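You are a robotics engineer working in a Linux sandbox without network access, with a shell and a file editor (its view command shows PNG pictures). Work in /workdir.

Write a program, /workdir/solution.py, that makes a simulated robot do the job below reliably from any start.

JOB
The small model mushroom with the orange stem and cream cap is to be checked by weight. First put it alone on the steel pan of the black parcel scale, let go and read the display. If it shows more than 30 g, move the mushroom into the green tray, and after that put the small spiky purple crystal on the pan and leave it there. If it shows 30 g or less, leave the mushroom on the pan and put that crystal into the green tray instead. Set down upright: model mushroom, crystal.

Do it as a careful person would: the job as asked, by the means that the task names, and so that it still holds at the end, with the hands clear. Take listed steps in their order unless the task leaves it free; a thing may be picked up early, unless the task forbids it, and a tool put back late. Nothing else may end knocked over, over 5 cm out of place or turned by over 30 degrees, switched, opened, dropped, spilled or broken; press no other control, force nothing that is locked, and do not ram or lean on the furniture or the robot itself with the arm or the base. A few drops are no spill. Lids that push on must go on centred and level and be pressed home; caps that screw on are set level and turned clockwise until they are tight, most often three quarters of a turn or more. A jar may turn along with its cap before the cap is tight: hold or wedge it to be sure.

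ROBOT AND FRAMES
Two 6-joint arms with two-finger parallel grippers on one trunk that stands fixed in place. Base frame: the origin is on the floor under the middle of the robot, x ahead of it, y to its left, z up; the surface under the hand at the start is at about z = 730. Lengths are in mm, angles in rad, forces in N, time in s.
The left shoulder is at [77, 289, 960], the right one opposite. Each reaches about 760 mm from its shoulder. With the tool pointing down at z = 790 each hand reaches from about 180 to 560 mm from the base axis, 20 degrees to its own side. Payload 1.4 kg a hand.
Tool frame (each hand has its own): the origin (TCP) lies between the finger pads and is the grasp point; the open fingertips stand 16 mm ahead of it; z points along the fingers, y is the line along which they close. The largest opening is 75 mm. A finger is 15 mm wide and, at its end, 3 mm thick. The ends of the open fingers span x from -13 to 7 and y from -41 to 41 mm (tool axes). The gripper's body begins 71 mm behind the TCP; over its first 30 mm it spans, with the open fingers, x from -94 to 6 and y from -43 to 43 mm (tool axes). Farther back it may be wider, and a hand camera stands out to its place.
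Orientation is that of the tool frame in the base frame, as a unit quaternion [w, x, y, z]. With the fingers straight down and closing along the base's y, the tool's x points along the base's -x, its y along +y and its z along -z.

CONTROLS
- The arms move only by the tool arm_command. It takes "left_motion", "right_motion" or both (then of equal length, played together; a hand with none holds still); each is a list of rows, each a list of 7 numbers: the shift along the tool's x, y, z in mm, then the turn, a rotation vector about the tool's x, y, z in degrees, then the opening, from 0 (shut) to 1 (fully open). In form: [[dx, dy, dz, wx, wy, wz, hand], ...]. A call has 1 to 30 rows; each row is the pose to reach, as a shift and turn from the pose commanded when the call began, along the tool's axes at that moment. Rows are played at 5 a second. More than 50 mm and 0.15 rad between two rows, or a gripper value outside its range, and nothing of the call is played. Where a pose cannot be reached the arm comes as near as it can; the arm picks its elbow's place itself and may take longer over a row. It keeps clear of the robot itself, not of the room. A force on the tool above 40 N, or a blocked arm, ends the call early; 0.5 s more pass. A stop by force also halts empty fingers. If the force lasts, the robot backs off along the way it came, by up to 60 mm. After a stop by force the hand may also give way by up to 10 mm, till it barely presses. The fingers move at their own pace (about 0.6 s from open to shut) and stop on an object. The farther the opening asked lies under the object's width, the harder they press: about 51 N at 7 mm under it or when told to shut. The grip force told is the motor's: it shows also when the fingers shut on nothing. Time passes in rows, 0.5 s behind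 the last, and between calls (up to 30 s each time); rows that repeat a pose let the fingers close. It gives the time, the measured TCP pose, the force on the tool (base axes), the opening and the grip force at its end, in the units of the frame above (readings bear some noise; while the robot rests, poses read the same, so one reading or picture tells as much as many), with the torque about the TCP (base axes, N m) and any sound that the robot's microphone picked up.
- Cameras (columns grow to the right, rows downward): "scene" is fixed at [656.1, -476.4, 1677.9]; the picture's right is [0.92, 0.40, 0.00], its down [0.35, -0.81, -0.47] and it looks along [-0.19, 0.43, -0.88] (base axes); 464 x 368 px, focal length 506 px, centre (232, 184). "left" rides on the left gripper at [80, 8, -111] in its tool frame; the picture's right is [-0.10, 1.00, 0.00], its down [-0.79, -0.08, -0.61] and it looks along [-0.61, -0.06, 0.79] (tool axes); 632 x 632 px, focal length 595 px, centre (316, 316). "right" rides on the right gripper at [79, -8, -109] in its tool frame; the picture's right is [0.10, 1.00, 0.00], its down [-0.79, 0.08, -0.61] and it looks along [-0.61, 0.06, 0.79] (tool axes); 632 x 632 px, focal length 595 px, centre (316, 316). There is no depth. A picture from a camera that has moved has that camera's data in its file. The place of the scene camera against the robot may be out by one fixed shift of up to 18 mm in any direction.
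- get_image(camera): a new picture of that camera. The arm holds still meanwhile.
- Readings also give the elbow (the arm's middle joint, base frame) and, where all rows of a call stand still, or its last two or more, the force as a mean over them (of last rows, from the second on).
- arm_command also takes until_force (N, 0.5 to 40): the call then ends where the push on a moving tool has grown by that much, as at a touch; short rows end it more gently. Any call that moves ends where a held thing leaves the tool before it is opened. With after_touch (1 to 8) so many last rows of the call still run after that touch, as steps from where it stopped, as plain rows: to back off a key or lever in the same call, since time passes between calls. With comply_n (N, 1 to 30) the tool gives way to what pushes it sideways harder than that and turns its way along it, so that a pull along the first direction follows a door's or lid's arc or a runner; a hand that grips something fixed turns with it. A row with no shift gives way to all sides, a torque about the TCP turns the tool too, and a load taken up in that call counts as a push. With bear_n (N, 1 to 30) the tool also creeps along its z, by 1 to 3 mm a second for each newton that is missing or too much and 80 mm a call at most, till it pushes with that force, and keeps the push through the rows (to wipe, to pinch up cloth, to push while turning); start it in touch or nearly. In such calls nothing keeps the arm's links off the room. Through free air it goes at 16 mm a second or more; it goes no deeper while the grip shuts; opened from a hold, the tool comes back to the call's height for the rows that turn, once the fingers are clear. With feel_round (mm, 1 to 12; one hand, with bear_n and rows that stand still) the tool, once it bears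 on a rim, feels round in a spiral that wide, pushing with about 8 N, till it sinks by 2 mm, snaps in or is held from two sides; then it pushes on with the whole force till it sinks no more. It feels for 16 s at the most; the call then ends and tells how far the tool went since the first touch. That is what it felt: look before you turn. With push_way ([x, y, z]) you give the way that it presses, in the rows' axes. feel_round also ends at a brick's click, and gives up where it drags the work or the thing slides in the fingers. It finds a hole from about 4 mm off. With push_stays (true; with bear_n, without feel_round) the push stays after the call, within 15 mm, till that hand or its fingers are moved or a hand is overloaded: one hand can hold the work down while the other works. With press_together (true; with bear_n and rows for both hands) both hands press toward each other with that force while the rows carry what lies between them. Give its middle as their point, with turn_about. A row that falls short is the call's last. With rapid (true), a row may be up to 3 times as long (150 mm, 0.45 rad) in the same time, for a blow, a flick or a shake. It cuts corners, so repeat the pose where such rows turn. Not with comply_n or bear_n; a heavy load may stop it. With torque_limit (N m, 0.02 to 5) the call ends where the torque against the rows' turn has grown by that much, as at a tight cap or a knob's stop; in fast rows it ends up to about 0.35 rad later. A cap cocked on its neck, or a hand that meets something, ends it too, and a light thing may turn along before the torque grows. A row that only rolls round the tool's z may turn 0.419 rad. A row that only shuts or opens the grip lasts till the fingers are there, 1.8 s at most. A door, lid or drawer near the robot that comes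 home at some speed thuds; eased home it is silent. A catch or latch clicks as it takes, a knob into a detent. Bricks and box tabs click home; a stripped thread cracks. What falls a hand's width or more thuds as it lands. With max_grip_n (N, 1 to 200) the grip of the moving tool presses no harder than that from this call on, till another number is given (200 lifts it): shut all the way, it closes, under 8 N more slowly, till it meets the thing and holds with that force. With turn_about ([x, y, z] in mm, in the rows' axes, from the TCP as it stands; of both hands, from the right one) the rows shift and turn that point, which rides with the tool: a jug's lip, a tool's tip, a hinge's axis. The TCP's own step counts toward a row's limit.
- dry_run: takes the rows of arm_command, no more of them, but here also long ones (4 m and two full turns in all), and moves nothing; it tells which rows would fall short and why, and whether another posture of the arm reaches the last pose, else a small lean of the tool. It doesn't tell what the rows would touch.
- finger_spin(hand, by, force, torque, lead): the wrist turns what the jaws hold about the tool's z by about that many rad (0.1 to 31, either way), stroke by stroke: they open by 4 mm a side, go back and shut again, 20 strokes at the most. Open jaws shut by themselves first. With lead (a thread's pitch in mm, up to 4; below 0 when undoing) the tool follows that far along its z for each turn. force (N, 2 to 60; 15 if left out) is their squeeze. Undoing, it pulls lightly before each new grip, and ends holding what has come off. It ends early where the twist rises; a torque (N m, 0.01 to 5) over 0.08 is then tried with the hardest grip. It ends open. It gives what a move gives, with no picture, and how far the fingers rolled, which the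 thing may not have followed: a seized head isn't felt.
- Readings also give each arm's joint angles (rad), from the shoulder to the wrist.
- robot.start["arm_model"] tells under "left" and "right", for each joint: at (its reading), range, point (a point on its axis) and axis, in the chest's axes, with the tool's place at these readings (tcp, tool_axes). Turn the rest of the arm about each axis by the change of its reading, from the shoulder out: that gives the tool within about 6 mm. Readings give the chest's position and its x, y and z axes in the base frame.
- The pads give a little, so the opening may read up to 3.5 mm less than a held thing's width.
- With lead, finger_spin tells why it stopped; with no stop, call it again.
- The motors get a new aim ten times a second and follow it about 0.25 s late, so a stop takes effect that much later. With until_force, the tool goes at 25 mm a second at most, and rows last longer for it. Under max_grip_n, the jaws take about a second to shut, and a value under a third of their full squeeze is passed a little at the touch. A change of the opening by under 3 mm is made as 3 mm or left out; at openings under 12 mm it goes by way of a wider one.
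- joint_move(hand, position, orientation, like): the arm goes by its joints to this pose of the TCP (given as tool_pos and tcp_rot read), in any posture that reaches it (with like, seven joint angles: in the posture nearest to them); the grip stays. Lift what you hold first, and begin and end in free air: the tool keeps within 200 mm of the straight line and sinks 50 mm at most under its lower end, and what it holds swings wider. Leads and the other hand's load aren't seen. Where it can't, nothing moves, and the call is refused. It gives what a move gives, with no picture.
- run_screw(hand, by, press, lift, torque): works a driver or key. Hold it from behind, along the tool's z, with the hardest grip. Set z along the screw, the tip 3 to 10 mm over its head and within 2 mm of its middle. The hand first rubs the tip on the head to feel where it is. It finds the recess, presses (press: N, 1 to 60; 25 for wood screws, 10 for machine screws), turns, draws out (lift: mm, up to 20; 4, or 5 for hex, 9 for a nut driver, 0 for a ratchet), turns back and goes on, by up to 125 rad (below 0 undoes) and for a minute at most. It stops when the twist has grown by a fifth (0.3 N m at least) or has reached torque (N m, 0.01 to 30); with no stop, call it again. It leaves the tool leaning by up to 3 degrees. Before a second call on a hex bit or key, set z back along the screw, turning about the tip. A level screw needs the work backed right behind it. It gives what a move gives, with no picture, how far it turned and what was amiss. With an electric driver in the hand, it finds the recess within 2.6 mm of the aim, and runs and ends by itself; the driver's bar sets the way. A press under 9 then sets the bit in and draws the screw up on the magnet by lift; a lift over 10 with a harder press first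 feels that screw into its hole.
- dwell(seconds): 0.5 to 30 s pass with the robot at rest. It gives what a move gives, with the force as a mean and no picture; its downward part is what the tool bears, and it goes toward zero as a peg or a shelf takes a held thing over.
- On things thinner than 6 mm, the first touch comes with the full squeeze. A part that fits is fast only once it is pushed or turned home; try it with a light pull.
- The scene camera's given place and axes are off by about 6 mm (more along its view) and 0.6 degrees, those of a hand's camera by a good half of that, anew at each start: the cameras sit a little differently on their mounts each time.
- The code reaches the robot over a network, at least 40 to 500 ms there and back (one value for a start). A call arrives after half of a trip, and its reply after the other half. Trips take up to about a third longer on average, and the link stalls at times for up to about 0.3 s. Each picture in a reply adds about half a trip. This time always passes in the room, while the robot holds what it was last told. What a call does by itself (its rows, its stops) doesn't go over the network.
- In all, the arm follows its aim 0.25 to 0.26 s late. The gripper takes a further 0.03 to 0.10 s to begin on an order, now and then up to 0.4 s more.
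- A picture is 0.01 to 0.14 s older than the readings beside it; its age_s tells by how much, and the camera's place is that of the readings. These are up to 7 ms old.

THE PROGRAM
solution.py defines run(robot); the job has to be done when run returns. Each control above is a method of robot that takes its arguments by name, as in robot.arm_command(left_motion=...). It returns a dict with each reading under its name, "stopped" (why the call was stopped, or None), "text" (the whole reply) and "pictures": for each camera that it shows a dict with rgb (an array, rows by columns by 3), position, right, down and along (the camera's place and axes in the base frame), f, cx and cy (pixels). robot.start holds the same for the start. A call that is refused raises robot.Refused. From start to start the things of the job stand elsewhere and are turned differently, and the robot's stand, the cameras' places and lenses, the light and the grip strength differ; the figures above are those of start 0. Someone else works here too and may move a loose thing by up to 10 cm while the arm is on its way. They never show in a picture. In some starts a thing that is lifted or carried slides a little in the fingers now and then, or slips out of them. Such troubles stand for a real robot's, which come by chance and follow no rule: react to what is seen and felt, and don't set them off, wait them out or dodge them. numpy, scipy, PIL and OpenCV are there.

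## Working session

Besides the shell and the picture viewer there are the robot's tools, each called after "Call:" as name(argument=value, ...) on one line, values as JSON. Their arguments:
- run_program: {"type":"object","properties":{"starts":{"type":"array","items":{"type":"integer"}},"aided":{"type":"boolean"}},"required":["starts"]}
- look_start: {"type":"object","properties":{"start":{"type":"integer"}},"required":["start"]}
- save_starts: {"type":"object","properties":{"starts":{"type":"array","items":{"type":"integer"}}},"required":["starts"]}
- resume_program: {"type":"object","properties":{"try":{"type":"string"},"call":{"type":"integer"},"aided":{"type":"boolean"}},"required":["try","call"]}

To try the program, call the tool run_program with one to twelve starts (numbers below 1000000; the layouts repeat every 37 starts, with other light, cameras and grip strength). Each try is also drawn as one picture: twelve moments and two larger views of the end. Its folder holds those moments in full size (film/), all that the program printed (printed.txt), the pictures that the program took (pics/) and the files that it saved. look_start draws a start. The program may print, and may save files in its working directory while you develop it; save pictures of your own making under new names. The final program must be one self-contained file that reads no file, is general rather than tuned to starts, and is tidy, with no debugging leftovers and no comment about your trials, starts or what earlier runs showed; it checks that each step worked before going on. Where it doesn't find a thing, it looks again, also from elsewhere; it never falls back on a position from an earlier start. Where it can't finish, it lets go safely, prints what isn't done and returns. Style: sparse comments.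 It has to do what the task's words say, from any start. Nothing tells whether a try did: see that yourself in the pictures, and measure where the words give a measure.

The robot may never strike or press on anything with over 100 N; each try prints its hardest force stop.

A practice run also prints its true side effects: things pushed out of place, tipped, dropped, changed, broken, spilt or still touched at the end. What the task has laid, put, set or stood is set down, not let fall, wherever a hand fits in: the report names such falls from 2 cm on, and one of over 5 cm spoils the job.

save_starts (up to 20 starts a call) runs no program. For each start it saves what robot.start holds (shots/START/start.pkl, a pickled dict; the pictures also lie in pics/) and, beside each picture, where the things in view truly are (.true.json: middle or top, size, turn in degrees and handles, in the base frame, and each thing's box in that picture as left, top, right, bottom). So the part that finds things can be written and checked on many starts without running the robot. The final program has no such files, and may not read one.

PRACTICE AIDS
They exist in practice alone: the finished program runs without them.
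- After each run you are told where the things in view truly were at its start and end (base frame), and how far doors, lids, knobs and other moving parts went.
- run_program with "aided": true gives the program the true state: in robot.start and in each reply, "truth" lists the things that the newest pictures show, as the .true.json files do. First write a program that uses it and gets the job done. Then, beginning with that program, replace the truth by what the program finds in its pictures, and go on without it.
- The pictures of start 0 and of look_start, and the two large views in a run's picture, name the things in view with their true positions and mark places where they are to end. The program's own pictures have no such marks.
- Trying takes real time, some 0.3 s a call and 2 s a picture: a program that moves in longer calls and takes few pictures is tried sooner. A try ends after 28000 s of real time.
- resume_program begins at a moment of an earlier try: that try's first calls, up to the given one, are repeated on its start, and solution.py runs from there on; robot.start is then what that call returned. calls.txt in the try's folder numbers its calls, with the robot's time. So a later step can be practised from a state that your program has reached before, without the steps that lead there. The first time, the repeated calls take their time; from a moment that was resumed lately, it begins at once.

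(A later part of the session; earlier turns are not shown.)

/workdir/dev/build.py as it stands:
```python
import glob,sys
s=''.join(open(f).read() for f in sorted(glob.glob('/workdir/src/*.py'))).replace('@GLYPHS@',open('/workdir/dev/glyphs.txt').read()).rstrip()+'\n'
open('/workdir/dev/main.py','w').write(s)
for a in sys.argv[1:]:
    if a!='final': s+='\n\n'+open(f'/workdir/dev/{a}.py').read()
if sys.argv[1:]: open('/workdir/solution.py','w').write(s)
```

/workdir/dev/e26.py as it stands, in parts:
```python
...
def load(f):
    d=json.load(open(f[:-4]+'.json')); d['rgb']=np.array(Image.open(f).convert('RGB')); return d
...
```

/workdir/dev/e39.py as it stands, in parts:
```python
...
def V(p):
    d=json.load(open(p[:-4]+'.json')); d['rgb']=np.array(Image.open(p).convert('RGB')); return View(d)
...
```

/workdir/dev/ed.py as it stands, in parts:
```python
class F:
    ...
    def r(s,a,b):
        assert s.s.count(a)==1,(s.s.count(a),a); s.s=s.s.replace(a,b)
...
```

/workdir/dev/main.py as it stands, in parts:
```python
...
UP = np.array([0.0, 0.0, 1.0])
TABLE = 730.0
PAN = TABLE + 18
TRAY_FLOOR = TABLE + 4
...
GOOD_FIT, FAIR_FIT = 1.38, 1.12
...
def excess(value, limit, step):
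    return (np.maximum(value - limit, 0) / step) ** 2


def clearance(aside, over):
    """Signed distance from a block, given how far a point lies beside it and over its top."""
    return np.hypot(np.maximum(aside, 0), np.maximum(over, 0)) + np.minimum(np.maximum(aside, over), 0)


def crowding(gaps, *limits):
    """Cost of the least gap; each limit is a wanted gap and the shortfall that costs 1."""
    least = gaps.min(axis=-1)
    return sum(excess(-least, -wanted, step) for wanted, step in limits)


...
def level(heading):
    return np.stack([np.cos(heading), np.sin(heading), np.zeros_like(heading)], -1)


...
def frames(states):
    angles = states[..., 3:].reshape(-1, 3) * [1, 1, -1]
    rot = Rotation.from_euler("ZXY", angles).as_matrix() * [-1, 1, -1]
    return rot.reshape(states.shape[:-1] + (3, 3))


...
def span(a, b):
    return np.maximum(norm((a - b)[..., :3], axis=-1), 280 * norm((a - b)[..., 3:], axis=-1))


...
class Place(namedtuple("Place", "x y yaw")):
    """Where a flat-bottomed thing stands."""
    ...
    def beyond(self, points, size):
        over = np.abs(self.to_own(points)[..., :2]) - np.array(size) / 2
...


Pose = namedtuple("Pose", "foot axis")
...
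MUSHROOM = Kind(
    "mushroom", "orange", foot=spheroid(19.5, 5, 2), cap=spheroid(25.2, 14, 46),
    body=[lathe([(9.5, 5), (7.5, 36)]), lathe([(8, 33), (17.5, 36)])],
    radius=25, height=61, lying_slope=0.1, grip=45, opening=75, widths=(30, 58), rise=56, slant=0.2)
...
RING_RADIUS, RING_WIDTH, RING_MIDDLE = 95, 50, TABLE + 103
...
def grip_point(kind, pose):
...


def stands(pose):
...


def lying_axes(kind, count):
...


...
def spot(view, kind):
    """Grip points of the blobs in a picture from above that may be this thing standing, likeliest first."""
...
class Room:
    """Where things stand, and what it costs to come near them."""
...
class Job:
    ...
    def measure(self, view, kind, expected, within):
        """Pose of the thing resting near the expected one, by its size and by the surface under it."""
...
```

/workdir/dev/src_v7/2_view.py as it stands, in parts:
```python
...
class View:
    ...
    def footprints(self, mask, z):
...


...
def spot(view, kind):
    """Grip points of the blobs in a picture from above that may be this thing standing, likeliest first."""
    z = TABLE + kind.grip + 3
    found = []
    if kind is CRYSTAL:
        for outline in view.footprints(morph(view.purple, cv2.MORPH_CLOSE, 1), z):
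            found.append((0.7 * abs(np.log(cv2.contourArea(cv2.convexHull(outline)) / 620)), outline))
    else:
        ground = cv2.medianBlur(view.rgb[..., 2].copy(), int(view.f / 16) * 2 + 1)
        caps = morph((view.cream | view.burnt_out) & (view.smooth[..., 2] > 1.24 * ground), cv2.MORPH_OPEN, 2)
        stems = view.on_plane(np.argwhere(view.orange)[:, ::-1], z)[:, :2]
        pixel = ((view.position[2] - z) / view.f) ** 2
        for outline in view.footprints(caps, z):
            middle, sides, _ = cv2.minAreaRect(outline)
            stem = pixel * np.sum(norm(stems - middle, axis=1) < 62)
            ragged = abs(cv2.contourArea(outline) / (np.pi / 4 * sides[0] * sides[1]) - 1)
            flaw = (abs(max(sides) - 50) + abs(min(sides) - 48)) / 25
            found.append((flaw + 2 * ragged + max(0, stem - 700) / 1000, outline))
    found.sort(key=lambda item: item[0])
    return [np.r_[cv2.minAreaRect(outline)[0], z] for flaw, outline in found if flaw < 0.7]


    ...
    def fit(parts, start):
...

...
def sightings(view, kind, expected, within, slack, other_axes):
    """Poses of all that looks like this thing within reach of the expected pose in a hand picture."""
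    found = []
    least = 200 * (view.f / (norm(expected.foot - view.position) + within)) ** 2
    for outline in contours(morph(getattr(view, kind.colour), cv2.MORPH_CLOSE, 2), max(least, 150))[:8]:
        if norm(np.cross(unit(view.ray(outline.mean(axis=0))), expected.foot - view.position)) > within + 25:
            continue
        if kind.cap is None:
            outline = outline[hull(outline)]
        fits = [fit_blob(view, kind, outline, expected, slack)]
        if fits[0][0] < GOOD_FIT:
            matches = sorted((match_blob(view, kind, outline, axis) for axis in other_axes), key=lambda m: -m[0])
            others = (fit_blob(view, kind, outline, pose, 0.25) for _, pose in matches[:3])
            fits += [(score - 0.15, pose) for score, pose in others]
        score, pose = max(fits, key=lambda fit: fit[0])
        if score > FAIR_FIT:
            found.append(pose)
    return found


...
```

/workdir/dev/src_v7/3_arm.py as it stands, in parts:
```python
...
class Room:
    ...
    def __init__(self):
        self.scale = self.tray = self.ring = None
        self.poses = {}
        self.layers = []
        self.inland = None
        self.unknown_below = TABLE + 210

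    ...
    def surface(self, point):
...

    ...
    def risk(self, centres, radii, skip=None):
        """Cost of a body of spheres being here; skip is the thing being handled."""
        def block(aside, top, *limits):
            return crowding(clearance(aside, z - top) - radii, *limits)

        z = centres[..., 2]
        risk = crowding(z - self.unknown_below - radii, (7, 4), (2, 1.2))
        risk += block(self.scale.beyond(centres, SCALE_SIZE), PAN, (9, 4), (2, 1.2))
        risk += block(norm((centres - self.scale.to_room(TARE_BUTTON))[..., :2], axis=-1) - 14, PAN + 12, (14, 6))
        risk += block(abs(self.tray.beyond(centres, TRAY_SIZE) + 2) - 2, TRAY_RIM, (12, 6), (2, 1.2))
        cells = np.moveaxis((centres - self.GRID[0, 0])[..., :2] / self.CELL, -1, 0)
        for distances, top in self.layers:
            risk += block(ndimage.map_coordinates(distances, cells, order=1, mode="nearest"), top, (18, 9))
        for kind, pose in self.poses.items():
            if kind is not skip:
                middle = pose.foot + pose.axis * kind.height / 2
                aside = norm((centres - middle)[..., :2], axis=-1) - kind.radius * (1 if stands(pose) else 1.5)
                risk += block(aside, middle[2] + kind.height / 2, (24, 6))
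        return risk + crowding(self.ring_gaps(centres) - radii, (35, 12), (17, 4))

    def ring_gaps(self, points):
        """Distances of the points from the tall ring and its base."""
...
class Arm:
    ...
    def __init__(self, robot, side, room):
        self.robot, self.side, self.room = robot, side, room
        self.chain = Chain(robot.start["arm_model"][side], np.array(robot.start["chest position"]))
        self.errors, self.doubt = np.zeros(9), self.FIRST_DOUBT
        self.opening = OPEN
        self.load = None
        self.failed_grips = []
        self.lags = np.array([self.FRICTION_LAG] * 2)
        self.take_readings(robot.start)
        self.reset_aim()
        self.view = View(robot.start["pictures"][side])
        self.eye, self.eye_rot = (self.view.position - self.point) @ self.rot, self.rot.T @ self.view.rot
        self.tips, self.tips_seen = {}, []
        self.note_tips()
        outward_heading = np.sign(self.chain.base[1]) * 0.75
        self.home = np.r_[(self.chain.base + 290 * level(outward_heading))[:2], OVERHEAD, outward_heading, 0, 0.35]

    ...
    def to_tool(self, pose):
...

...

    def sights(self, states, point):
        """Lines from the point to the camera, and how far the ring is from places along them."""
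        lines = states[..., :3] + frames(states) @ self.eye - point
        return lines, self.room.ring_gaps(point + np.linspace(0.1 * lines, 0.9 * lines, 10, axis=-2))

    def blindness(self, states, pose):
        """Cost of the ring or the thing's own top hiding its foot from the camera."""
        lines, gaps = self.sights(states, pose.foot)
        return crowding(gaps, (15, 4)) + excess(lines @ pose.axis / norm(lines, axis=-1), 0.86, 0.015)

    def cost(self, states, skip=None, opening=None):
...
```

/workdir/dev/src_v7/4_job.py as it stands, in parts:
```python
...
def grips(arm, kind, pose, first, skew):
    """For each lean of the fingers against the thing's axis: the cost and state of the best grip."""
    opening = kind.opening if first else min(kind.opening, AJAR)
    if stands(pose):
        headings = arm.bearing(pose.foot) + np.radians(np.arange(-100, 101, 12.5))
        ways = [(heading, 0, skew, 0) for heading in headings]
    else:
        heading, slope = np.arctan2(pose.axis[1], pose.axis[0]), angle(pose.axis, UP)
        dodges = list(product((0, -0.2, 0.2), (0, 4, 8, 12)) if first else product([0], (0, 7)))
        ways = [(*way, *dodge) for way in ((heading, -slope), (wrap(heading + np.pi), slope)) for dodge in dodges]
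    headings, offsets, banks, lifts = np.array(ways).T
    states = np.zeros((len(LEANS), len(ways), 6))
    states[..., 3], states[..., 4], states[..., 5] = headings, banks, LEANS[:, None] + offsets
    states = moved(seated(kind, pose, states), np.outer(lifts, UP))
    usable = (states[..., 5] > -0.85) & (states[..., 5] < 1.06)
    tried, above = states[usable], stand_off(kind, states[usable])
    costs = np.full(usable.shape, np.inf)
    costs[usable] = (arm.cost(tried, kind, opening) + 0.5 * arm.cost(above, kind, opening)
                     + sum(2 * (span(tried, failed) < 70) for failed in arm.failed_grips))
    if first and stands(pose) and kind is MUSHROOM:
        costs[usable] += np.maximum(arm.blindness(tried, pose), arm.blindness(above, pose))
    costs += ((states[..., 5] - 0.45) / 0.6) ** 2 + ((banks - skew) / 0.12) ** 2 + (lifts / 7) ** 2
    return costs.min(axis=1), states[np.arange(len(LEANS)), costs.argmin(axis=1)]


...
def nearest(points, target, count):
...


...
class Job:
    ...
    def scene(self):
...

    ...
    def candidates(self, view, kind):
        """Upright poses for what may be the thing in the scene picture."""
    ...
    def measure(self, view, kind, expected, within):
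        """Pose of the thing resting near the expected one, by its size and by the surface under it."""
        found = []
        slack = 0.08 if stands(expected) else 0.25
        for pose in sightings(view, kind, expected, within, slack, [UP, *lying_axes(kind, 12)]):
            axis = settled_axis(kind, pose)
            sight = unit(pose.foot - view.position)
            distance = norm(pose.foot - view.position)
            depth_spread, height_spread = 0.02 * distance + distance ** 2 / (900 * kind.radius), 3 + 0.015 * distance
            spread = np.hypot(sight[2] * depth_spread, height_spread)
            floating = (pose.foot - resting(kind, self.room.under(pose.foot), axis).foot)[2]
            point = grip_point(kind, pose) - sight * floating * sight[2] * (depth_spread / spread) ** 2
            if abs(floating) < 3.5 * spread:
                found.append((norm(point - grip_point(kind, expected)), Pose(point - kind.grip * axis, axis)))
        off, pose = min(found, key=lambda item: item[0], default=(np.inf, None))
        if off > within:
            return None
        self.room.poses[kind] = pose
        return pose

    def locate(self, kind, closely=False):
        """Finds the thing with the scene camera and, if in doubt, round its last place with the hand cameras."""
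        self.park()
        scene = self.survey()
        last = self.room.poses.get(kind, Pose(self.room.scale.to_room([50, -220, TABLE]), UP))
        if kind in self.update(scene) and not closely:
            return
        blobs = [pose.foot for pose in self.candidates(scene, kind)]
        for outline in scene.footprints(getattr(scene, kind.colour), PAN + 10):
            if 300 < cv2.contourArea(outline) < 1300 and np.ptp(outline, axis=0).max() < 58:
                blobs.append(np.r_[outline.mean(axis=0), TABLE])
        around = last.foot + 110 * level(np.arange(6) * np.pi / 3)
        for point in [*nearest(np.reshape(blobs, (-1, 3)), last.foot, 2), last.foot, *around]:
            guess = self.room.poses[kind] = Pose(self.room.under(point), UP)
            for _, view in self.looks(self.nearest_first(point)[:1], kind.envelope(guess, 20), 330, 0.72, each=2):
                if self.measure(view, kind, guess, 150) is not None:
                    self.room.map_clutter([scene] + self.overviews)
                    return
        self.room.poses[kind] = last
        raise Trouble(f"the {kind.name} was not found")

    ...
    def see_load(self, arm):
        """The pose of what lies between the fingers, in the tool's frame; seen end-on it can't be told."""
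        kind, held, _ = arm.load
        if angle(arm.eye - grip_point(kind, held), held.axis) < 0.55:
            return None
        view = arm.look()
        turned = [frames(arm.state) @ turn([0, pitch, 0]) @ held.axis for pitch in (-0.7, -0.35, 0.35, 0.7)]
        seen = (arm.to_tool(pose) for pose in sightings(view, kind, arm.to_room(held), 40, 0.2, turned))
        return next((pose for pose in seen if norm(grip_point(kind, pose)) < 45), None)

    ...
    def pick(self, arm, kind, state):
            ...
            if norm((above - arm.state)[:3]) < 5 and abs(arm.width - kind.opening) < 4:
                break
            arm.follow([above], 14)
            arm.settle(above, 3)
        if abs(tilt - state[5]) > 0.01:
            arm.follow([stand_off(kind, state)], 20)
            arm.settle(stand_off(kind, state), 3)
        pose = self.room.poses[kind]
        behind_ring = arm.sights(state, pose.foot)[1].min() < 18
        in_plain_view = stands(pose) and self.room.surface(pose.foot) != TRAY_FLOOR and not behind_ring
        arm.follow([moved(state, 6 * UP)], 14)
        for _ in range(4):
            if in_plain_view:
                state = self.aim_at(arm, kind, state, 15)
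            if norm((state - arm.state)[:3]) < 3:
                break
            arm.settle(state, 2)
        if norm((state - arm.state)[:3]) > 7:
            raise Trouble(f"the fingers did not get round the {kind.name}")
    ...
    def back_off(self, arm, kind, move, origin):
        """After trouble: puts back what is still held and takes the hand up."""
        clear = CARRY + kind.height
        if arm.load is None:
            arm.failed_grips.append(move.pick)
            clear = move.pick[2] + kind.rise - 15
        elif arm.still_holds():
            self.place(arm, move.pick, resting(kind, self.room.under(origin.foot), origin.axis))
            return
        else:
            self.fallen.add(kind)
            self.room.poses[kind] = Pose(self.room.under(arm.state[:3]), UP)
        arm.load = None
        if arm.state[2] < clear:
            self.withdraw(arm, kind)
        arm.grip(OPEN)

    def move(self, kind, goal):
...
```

```bash
cd /workdir && python3 - <<'EOF'
import sys
sys.path.insert(0,'dev')
from ed import F
with F('src/2_view.py') as f:
    f.r('''        pixel = ((view.position[2] - z) / view.f) ** 2
        for outline in view.footprints(caps, z):
            middle, sides, _ = cv2.minAreaRect(outline)
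            stem = pixel * np.sum(norm(stems - middle, axis=1) < 62)
            ragged = abs(cv2.contourArea(outline) / (np.pi / 4 * sides[0] * sides[1]) - 1)
            flaw = (abs(max(sides) - 50) + abs(min(sides) - 48)) / 25
''','''        for outline in view.footprints(caps, z):
            middle, sides, _ = cv2.minAreaRect(outline)
            pixel = norm(np.r_[middle, z] - view.position) / view.f
            stem = pixel ** 2 * np.sum(norm(stems - middle, axis=1) < 62)
            ragged = abs(cv2.contourArea(outline) / (np.pi / 4 * sides[0] * sides[1]) - 1)
            flaw = np.sum(abs(np.sort(sides) + 2 * pixel - [51.5, 53.5])) / 25
''')
    f.r('''    """Poses of all that looks like this thing within reach of the expected pose in a hand picture."""''',
        '''    """Scores and poses of all that looks like this thing within reach of the expected pose in a hand picture."""''')
    f.r('''        score, pose = max(fits, key=lambda fit: fit[0])
        if score > FAIR_FIT:
            found.append(pose)
    return found
''','''        found.append(max(fits, key=lambda fit: fit[0]))
    return [(score, pose) for score, pose in found if score > FAIR_FIT]
''')
with F('src/3_arm.py') as f:
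    f.r('''        for kind, pose in self.poses.items():
            if kind is not skip:
                middle = pose.foot + pose.axis * kind.height / 2
                aside = norm((centres - middle)[..., :2], axis=-1) - kind.radius * (1 if stands(pose) else 1.5)
                risk += block(aside, middle[2] + kind.height / 2, (24, 6))
        return risk + crowding(self.ring_gaps(centres) - radii, (35, 12), (17, 4))
''','''        risk += crowding(self.thing_gaps(centres, skip) - radii, (24, 6))
        return risk + crowding(self.ring_gaps(centres) - radii, (35, 12), (17, 4))

    def thing_gaps(self, points, skip):
        """Distances of the points from the mushroom and the crystal, but for the one to skip."""
        gaps = np.full(points.shape[:-1], np.inf)
        for kind, pose in self.poses.items():
            if kind is not skip:
                off = points - pose.foot - pose.axis * kind.height / 2
                aside = norm(off[..., :2], axis=-1) - kind.radius * (1 if stands(pose) else 1.5)
                gaps = np.minimum(gaps, clearance(aside, off[..., 2] - kind.height / 2))
        return gaps
''')
    f.r('''    def sights(self, states, point):
        """Lines from the point to the camera, and how far the ring is from places along them."""
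        lines = states[..., :3] + frames(states) @ self.eye - point
        return lines, self.room.ring_gaps(point + np.linspace(0.1 * lines, 0.9 * lines, 10, axis=-2))

    def blindness(self, states, pose):
        """Cost of the ring or the thing's own top hiding its foot from the camera."""
        lines, gaps = self.sights(states, pose.foot)
        return crowding(gaps, (15, 4)) + excess(lines @ pose.axis / norm(lines, axis=-1), 0.86, 0.015)
''','''    def sights(self, states, kind):
        """Lines from the thing's foot to the camera, and how far the ring and the other thing are along them."""
        foot = self.room.poses[kind].foot
        lines = states[..., :3] + frames(states) @ self.eye - foot
        points = foot + np.linspace(0.1 * lines, 0.9 * lines, 10, axis=-2)
        return lines, np.minimum(self.room.ring_gaps(points), self.room.thing_gaps(points, kind))

    def blindness(self, states, kind):
        """Cost of the standing thing's foot being hidden from the camera, be it by its own cap."""
        lines, gaps = self.sights(states, kind)
        steep = excess(lines[..., 2] / norm(lines, axis=-1), 0.86, 0.015)
        return crowding(gaps, (15, 4)) + steep * (kind.cap is not None)
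''')
    f.r('''        self.failed_grips = []
        self.lags''','''        self.lags''')
    f.r('''        self.layers = []
        self.inland''','''        self.layers = []
        self.failed_grips = []
        self.inland''')
with F('src/4_job.py') as f:
    f.r('''                     + sum(2 * (span(tried, failed) < 70) for failed in arm.failed_grips))
    if first and stands(pose) and kind is MUSHROOM:
        costs[usable] += np.maximum(arm.blindness(tried, pose), arm.blindness(above, pose))
''','''                     + sum(np.clip(3 - span(tried, failed) / 50, 0, 2) for failed in arm.room.failed_grips))
    if first and stands(pose):
        costs[usable] += np.maximum(arm.blindness(tried, kind), arm.blindness(above, kind))
''')
    f.r('''            arm.failed_grips.append(move.pick)''','''            self.room.failed_grips.append(move.pick)''')
    f.r('''        behind_ring = arm.sights(state, pose.foot)[1].min() < 18
        in_plain_view = stands(pose) and self.room.surface(pose.foot) != TRAY_FLOOR and not behind_ring
''','''        screened = arm.sights(state, kind)[1].min() < 18 or self.room.surface(pose.foot) == TRAY_FLOOR
        in_plain_view = stands(pose) and not screened
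''')
    f.r('''        for pose in sightings(view, kind, expected, within, slack, [UP, *lying_axes(kind, 12)]):''',
        '''        for score, pose in sightings(view, kind, expected, within, slack, [UP, *lying_axes(kind, 12)]):''')
    f.r('''            if abs(floating) < 3.5 * spread:
                found.append((norm(point - grip_point(kind, expected)), Pose(point - kind.grip * axis, axis)))
        off, pose = min(found, key=lambda item: item[0], default=(np.inf, None))
        if off > within:
            return None
        self.room.poses[kind] = pose
        return pose
''','''            score -= excess(abs(floating) / spread, 1.5, 3)
            if score > FAIR_FIT and norm(point - grip_point(kind, expected)) < within:
                found.append((score, Pose(point - kind.grip * axis, axis)))
        if not found:
            return None
        self.room.poses[kind] = max(found, key=lambda item: item[0])[1]
        return self.room.poses[kind]
''')
    f.r('''        seen = (arm.to_tool(pose) for pose in sightings(''','''        seen = (arm.to_tool(pose) for _, pose in sightings(''')
    f.r('''        blobs = [pose.foot for pose in self.candidates(scene, kind)]
        for outline in scene.footprints(getattr(scene, kind.colour), PAN + 10):
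            if 300 < cv2.contourArea(outline) < 1300 and np.ptp(outline, axis=0).max() < 58:
                blobs.append(np.r_[outline.mean(axis=0), TABLE])
        around = last.foot + 110 * level(np.arange(6) * np.pi / 3)
        for point in [*nearest(np.reshape(blobs, (-1, 3)), last.foot, 2), last.foot, *around]:
''','''        upright = [pose.foot for pose in self.candidates(scene, kind)]
        patches = [np.r_[patch.mean(axis=0), TABLE] for patch in scene.footprints(getattr(scene, kind.colour), PAN + 10)
                   if 300 < cv2.contourArea(patch) < 1300 and np.ptp(patch, axis=0).max() < 58]
        blobs = nearest(np.reshape(upright + patches, (-1, 3)), last.foot, 2)
        close = norm((blobs - last.foot)[:, :2], axis=1) < 115
        around = last.foot + 110 * level(np.arange(6) * np.pi / 3)
        for point in [*blobs[close], last.foot, *blobs[~close], *around]:
''')
EOF
grep -n "failed_grips\|sightings(" src/*.py dev/{dbg,resume,topple,blind,light,skew}.py; python3 dev/build.py; cd dev; cd ..; time python3 dev/e14.py
```

```text
src/2_view.py:386:def sightings(view, kind, expected, within, slack, other_axes):
src/3_arm.py:13:        self.failed_grips = []
src/4_job.py:25:                     + sum(np.clip(3 - span(tried, failed) / 50, 0, 2) for failed in arm.room.failed_grips))
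src/4_job.py:226:        for score, pose in sightings(view, kind, expected, within, slack, [UP, *lying_axes(kind, 12)]):
src/4_job.py:298:        seen = (arm.to_tool(pose) for _, pose in sightings(view, kind, arm.to_room(held), 40, 0.2, turned))
src/4_job.py:416:            self.room.failed_grips.append(move.pick)
0 8.9 right [ 559 -273  761  -59    0   50] (23, 31) (99, 24)
1 7.3 right [ 549 -193  762  -63    0   35] (30, 31) (94, 31)
2 7.0 right [ 520 -198  762  -12    0   30] (24, 30) (43, 31)
3 8.7 right [ 531 -225  761  -66    0   50] (29, 31) (111, 24)
4 10.7 right [ 493 -233  766    8    0    5] (20, 28) (15, 28)
5 10.2 right [ 562 -232  761  -67    0   50] (20, 31) (98, 24)
6 6.6 right [ 561 -155  762  -34    0   35] (32, 30) (58, 31)
7 7.2 right [ 507 -212  762  -39    0   30] (24, 30) (47, 31)
8 6.8 right [ 410 -220  762  -63    0   30] (36, 10) (86, 31)
9 12.2 right [ 588 -223  761  -67    0   45] (20, 31) (112, 24)
10 15.6 right [ 536 -304  766   63    0    5] (14, 19) (8, 19)
11 6.5 right [ 514 -158  763  -33    0   25] (31, 29) (46, 30)
12 7.9 left [ 451 -235  761  -53    0   50] (28, 31) (110, 24)
13 6.0 right [ 520 -163  763   16    0   25] (71, 0) (50, 28)
14 6.0 right [ 514 -162  763   16    0   25] (56, 28) (56, 28)
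15 6.7 right [ 460 -271  762  -59    0   30] (33, 31) (82, 31)
16 6.0 right [ 470 -171  763   17    0   25] (47, 28) (44, 28)
17 6.1 right [ 552 -245  763  -19    0   25] (36, 28) (48, 29)
18 8.5 right [ 531 -262  762  -83    0   30] (23, 31) (80, 31)
19 7.4 right [ 497 -274  762  -72    0   35] (30, 31) (88, 31)
20 7.3 right [ 602 -131  762  -33    0   35] (74, 28) (89, 30)
21 6.3 right [533 -76 762 -12   0  35] (96, 30) (114, 31)
22 12.2 left [ 545 -182  761  -69    0   55] (30, 31) (103, 24)
23 6.2 right [ 527 -156  763  -20    0   25] (37, 28) (43, 29)
24 6.1 right [ 516 -193  763  -12    0   25] (41, 28) (46, 29)
25 6.9 right [ 461 -220  762  -64    0   30] (36, 10) (87, 31)
26 21.5 right [ 651 -227  761  -55    0   50] (14, 30) (45, 24)
real	0m9.954s
user	0m9.896s
sys	0m0.206s
```

```bash
cd /workdir && cat > dev/e41.py <<'EOF'
from e39 import *
import glob,os
n=miss=first=0
for d in sorted(glob.glob('shots/*')):
    T={t['name']:t for t in json.load(open(d+'/pics/000_scene.true.json'))['things'][::-1]}
    if 'model mushroom' not in T or 'parcel scale' not in T: continue
    v=V(d+'/pics/000_scene.png'); m=np.array(T['model mushroom']['centre'][:2]); sc=T['parcel scale']['centre']
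    ring=Place(sc[0],sc[1]-455,np.radians(38))
    C=[p[:2] for p in spot(v,MUSHROOM) if min(norm(p[:2]-[77,y]) for y in(289,-289))<740 and ring.beyond(p,(2*RING_RADIUS-60,RING_WIDTH))>0]
    n+=1
    if not any(norm(c-m)<45 for c in C) or norm(C[0]-m)>45 or len(C)>1: print(d,m,[c.round() for c in C])
print(n)
for s in ('052_start423','047_start34'):
    v=V(sorted(glob.glob('runs/'+s+'/pics/*scene.png'))[-1]); print(s,spot(v,MUSHROOM))
class J: room=Room()
J.room.scale=Place(400,90,0); J.room.tray=Place(660,88,np.radians(-72))
for n in ('159','164','166','169','171','173','178'):
    print(n,Job.measure(J,V('runs/052_start423/pics/'+n+'_right.png'),MUSHROOM,Pose(np.array([770,-30,730.]),UP),150))
EOF
python3 dev/e41.py
```

```text
shots/115 [ 505. -232.] [array([ 525., -232.]), array([ 477., -369.])]
shots/119 [ 414. -227.] []
shots/12 [ 453. -237.] [array([ 456., -240.]), array([ 484., -324.])]
shots/156 [ 414. -227.] []
shots/159 [ 521. -163.] [array([ 520., -151.]), array([ 470., -268.])]
shots/165 [ 560. -248.] [array([ 556., -256.]), array([ 414., -513.])]
shots/18 [ 532. -269.] [array([ 543., -278.]), array([ 541., -408.])]
shots/197 [ 453. -238.] [array([ 448., -225.]), array([ 443., -308.]), array([ 312., -405.])]
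shots/198 [ 528. -161.] [array([ 532., -148.]), array([ 496., -318.])]
shots/200 [ 464. -277.] [array([ 479., -289.]), array([ 538., -406.])]
shots/22 [ 546. -184.] [array([ 559., -174.]), array([ 512., -261.])]
shots/231 [ 590. -227.] [array([ 591., -233.]), array([ 557., -323.])]
shots/240 [ 532. -269.] [array([ 541., -259.]), array([150., 309.])]
shots/262 [ 532. -228.] [array([ 532., -236.]), array([  48., -495.])]
shots/264 [ 563. -235.] [array([ 564., -237.]), array([ 527., -315.])]
shots/270 [ 521. -163.] [array([ 507., -152.]), array([ 73., 504.])]
shots/281 [ 546. -184.] [array([ 562., -192.]), array([ 514., -282.])]
shots/307 [ 521. -163.] [array([ 536., -165.]), array([ 369., -392.])]
shots/318 [ 546. -184.] [array([ 554., -181.]), array([ 522., -260.])]
shots/321 [ 464. -227.] [array([ 445., -233.]), array([  -5., -487.])]
shots/333 [ 561. -276.] [array([ 564., -271.]), array([ 40., 336.])]
shots/340 [ 513. -217.] [array([ 514., -211.]), array([ 455., -328.])]
shots/341 [ 414. -227.] []
shots/45 [ 414. -227.] []
shots/6 [ 566. -159.] [array([ 583., -180.]), array([ 518., -303.])]
shots/86 [ 453. -237.] [array([ 446., -240.]), array([ 118., -471.])]
180
052_start423 [array([661.24,  92.35, 778.  ]), array([-528.47, -481.06,  778.  ])]
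047_start34 [array([351.17, 817.96, 778.  ]), array([725.27, 116.65, 778.  ])]
159 None
164 None
166 None
169 None
171 None
173 None
178 None
```

```bash
cd /workdir && cat dev/resume.py dev/topple.py dev/light.py; sed -n 28,46p runs/052_start427/calls.txt; python3 dev/build.py dbg resume
```

```text
_M = {'left': {'at': [0.73199, 0.23213, 0.0, 1.4282, 1.48405, 1.57778, 0.73112], 'range': [[-2.58309, 3.01942], [-1.53589, 2.05949], [0.0, 0.0], [0.03491, 3.05433], [-1.53589, 1.53589], [0.03491, 3.10669], [-2.05949, 2.05949]], 'point': [[60.0, 300.0, -40.9], [74.9, 286.6, 0.0], [74.9, 286.6, 0.0], [120.0, 246.0, 256.9], [305.6, 79.4, 294.8], [334.8, 53.1, 220.7], [305.5, 79.8, 185.5]], 'axis': [[0.0, 0.0, -1.0], [0.6683, 0.7439, 0.0], [0.0, 0.0, 0.0], [0.6683, 0.7439, 0.0], [0.6683, 0.7439, 0.0], [0.7439, -0.6683, -0.0028], [-0.0027, -0.0071, 1.0]], 'slides': [False, False, False, False, False, False, False], 'tcp': [261.9, 80.7, 54.4], 'tool_axes': [[-1.0, 0.0009, -0.0027], [0.0009, 1.0, 0.0071], [0.0027, 0.0071, -1.0]]}, 'right': {'at': [-0.67143, 0.08831, 0.0, 1.75109, 1.3001, 1.5797, -0.66811], 'range': [[-2.58309, 3.01942], [-1.53589, 2.05949], [0.0, 0.0], [0.03491, 3.05433], [-1.53589, 1.53589], [0.03491, 3.10669], [-2.05949, 2.05949]], 'point': [[60.0, -300.0, -40.9], [75.7, -312.4, 0.0], [75.7, -312.4, 0.0], [93.9, -326.9, 263.0], [291.3, -483.8, 255.8], [322.3, -508.4, 181.9], [291.3, -484.2, 146.5]], 'axis': [[0.0, 0.0, 1.0], [0.6221, 0.783, 0.0], [0.0, 0.0, 0.0], [0.6221, 0.783, 0.0], [0.6221, 0.783, 0.0], [-0.783, 0.6221, -0.002], [-0.004, -0.0082, -1.0]], 'slides': [False, False, False, False, False, False, False], 'tcp': [246.7, -485.1, 15.7], 'tool_axes': [[-1.0, 0.0033, 0.004], [0.0033, 1.0, -0.0082], [-0.004, -0.0082, -1.0]]}}

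_run2 = run
def run(robot):
    st = dict(robot.dwell(seconds=0.5)); st['arm_model'] = _M
    st['pictures'] = {c: robot.get_image(camera=c)['pictures'][c] for c in ('left', 'right')}
    class R:
        start = st; Refused = robot.Refused; arm_command = staticmethod(robot.arm_command); get_image = staticmethod(robot.get_image); joint_move = staticmethod(robot.joint_move)
    _run2(R)
# practice set-up: lay the load on its side once, somewhere on its way
_place = Job.place
def _faulty(j, arm, state, target, watch=False):
    rng = np.random.default_rng(int(j.robot.start['pictures']['scene']['rgb'].sum()) + globals().get('SEED', 0))
    which = rng.choice(globals().get('WHICH', [(MUSHROOM, PAN), (MUSHROOM, TRAY_FLOOR), (CRYSTAL, PAN)]))
    if _S.get('toppled') or not watch or (arm.load.kind, j.room.surface(target.foot)) != tuple(which): return _place(j, arm, state, target, watch)
    _S['toppled'] = 1
    held = arm.load.pose; foot = arm.to_room(held).foot
    for n in range(3000):
        if n % 30 == 0:
            p = j.room.under(foot + (target.foot - foot) * min(rng.uniform(0, 1.15), 1)); phi = rng.uniform(0, 6.28)
        rot = turn(rng.uniform(-1.5, 1.5) * UP) @ frames(arm.state)
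        rot = turn(swing(rot @ held.axis, unit(1.3 * level(phi) + UP))) @ rot
        s = state_of(p + UP * 26 - rot @ held.foot, rot)
        if arm.cost(s[None], opening=75)[0] < 4: break
    log('TOPPLE', arm.load.kind.name, p, np.degrees(phi), st(s))
    arm.travel(moved(s, 15 * UP)); arm.follow([s], 10); arm.grip(OPEN); arm.follow([moved(s, 45 * UP)], 10)
    raise Trouble('laid on its side')
Job.place = _faulty
LIMIT_G = 100
28 38.0 s get_image
29 42.7 s arm_command
30 42.8 s get_image
31 45.6 s arm_command
32 49.8 s arm_command
33 49.9 s get_image
34 53.6 s arm_command
35 53.7 s get_image
36 59.6 s arm_command
37 64.0 s arm_command
38 64.1 s get_image
39 69.1 s arm_command
40 73.7 s arm_command
41 73.8 s get_image
42 77.8 s arm_command
43 77.9 s get_image
44 83.3 s arm_command
45 83.3 s get_image
46 89.1 s arm_command
```

Call:
resume_program(try="052_start427", call=40, aided=true)

```text
start 427: the program ran to its end; ended at 243 s after 142 calls; force stops 0; side effects: none; picture: runs/053_start427/film.png
truly, at the start (base frame, mm): model mushroom middle [607.0, -135.0, 761.0], turned 15.0 degrees; parcel scale pan top [468.0, 140.0, 748.0], turned -90.0 degrees; finished parts tray middle [702.0, 200.0, 740.0], turned -7.0 degrees; model crystal middle [589.0, -28.0, 751.0], turned 104.0 degrees; ring diorama middle [450.0, -315.0, 829.0], turned -142.0 degrees; parcel scale tare button middle [364.0, 85.0, 749.0], slid to -0.0 (shut 0.0, open 2.0); parcel scale middle [450.0, 140.0, 739.0], turned -90.0 degrees; model cat middle [370.0, -218.0, 750.0], turned -126.0 degrees; model penguin middle [385.0, -100.0, 747.0], turned -144.0 degrees; model turtle middle [386.0, -158.0, 738.0], turned -121.0 degrees; model frog middle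 [450.0, -110.0, 745.0], turned -142.0 degrees; first jointed lizard sixth link middle [610.0, -198.0, 735.0], turned to -14.0 degrees (shut -30.0, open 30.0); second jointed lizard sixth link middle [645.0, -230.0, 735.0], turned to -14.0 degrees (shut -30.0, open 30.0)
truly, at the end (base frame, mm): model mushroom middle [691.0, 201.0, 765.0], turned 37.0 degrees; parcel scale pan top [468.0, 140.0, 748.0], turned -90.0 degrees; finished parts tray middle [702.0, 200.0, 740.0], turned -7.0 degrees; model crystal middle [465.0, 135.0, 769.0], turned 98.0 degrees; ring diorama middle [450.0, -315.0, 829.0], turned -142.0 degrees; model cat middle [370.0, -218.0, 750.0], turned -126.0 degrees; model turtle middle [386.0, -158.0, 738.0], turned -121.0 degrees
truly, parts that move: parcel scale tare button slides from 0 (shut) to 2 (open) mm: -0 at the start, -0 to -0 on the way, -0 at the end; first jointed lizard sixth link turns from -30 (shut) to 30 (open) degrees: -14 at the start, -14 to -14 on the way, -14 at the end; second jointed lizard sixth link turns from -30 (shut) to 30 (open) degrees: -14 at the start, -14 to -14 on the way, -14 at the end; first jointed lizard fifth link turns from -30 (shut) to 30 (open) degrees: -22 at the start, -22 to -22 on the way, -22 at the end; first jointed lizard fourth link turns from -30 (shut) to 30 (open) degrees: -16 at the start, -16 to -16 on the way, -16 at the end; first jointed lizard third link turns from -30 (shut) to 30 (open) degrees: 8 at the start, 8 to 8 on the way, 8 at the end; first jointed lizard second link turns from -30 (shut) to 30 (open) degrees: 18 at the start, 18 to 18 on the way, 18 at the end; first jointed lizard first link turns from -30 (shut) to 30 (open) degrees: 14 at the start, 14 to 14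 on the way, 14 at the end
The display shows 55 g.
Done.
```

```bash
cd /workdir && python3 dev/build.py dbg topple
```

```text
(no output)
```

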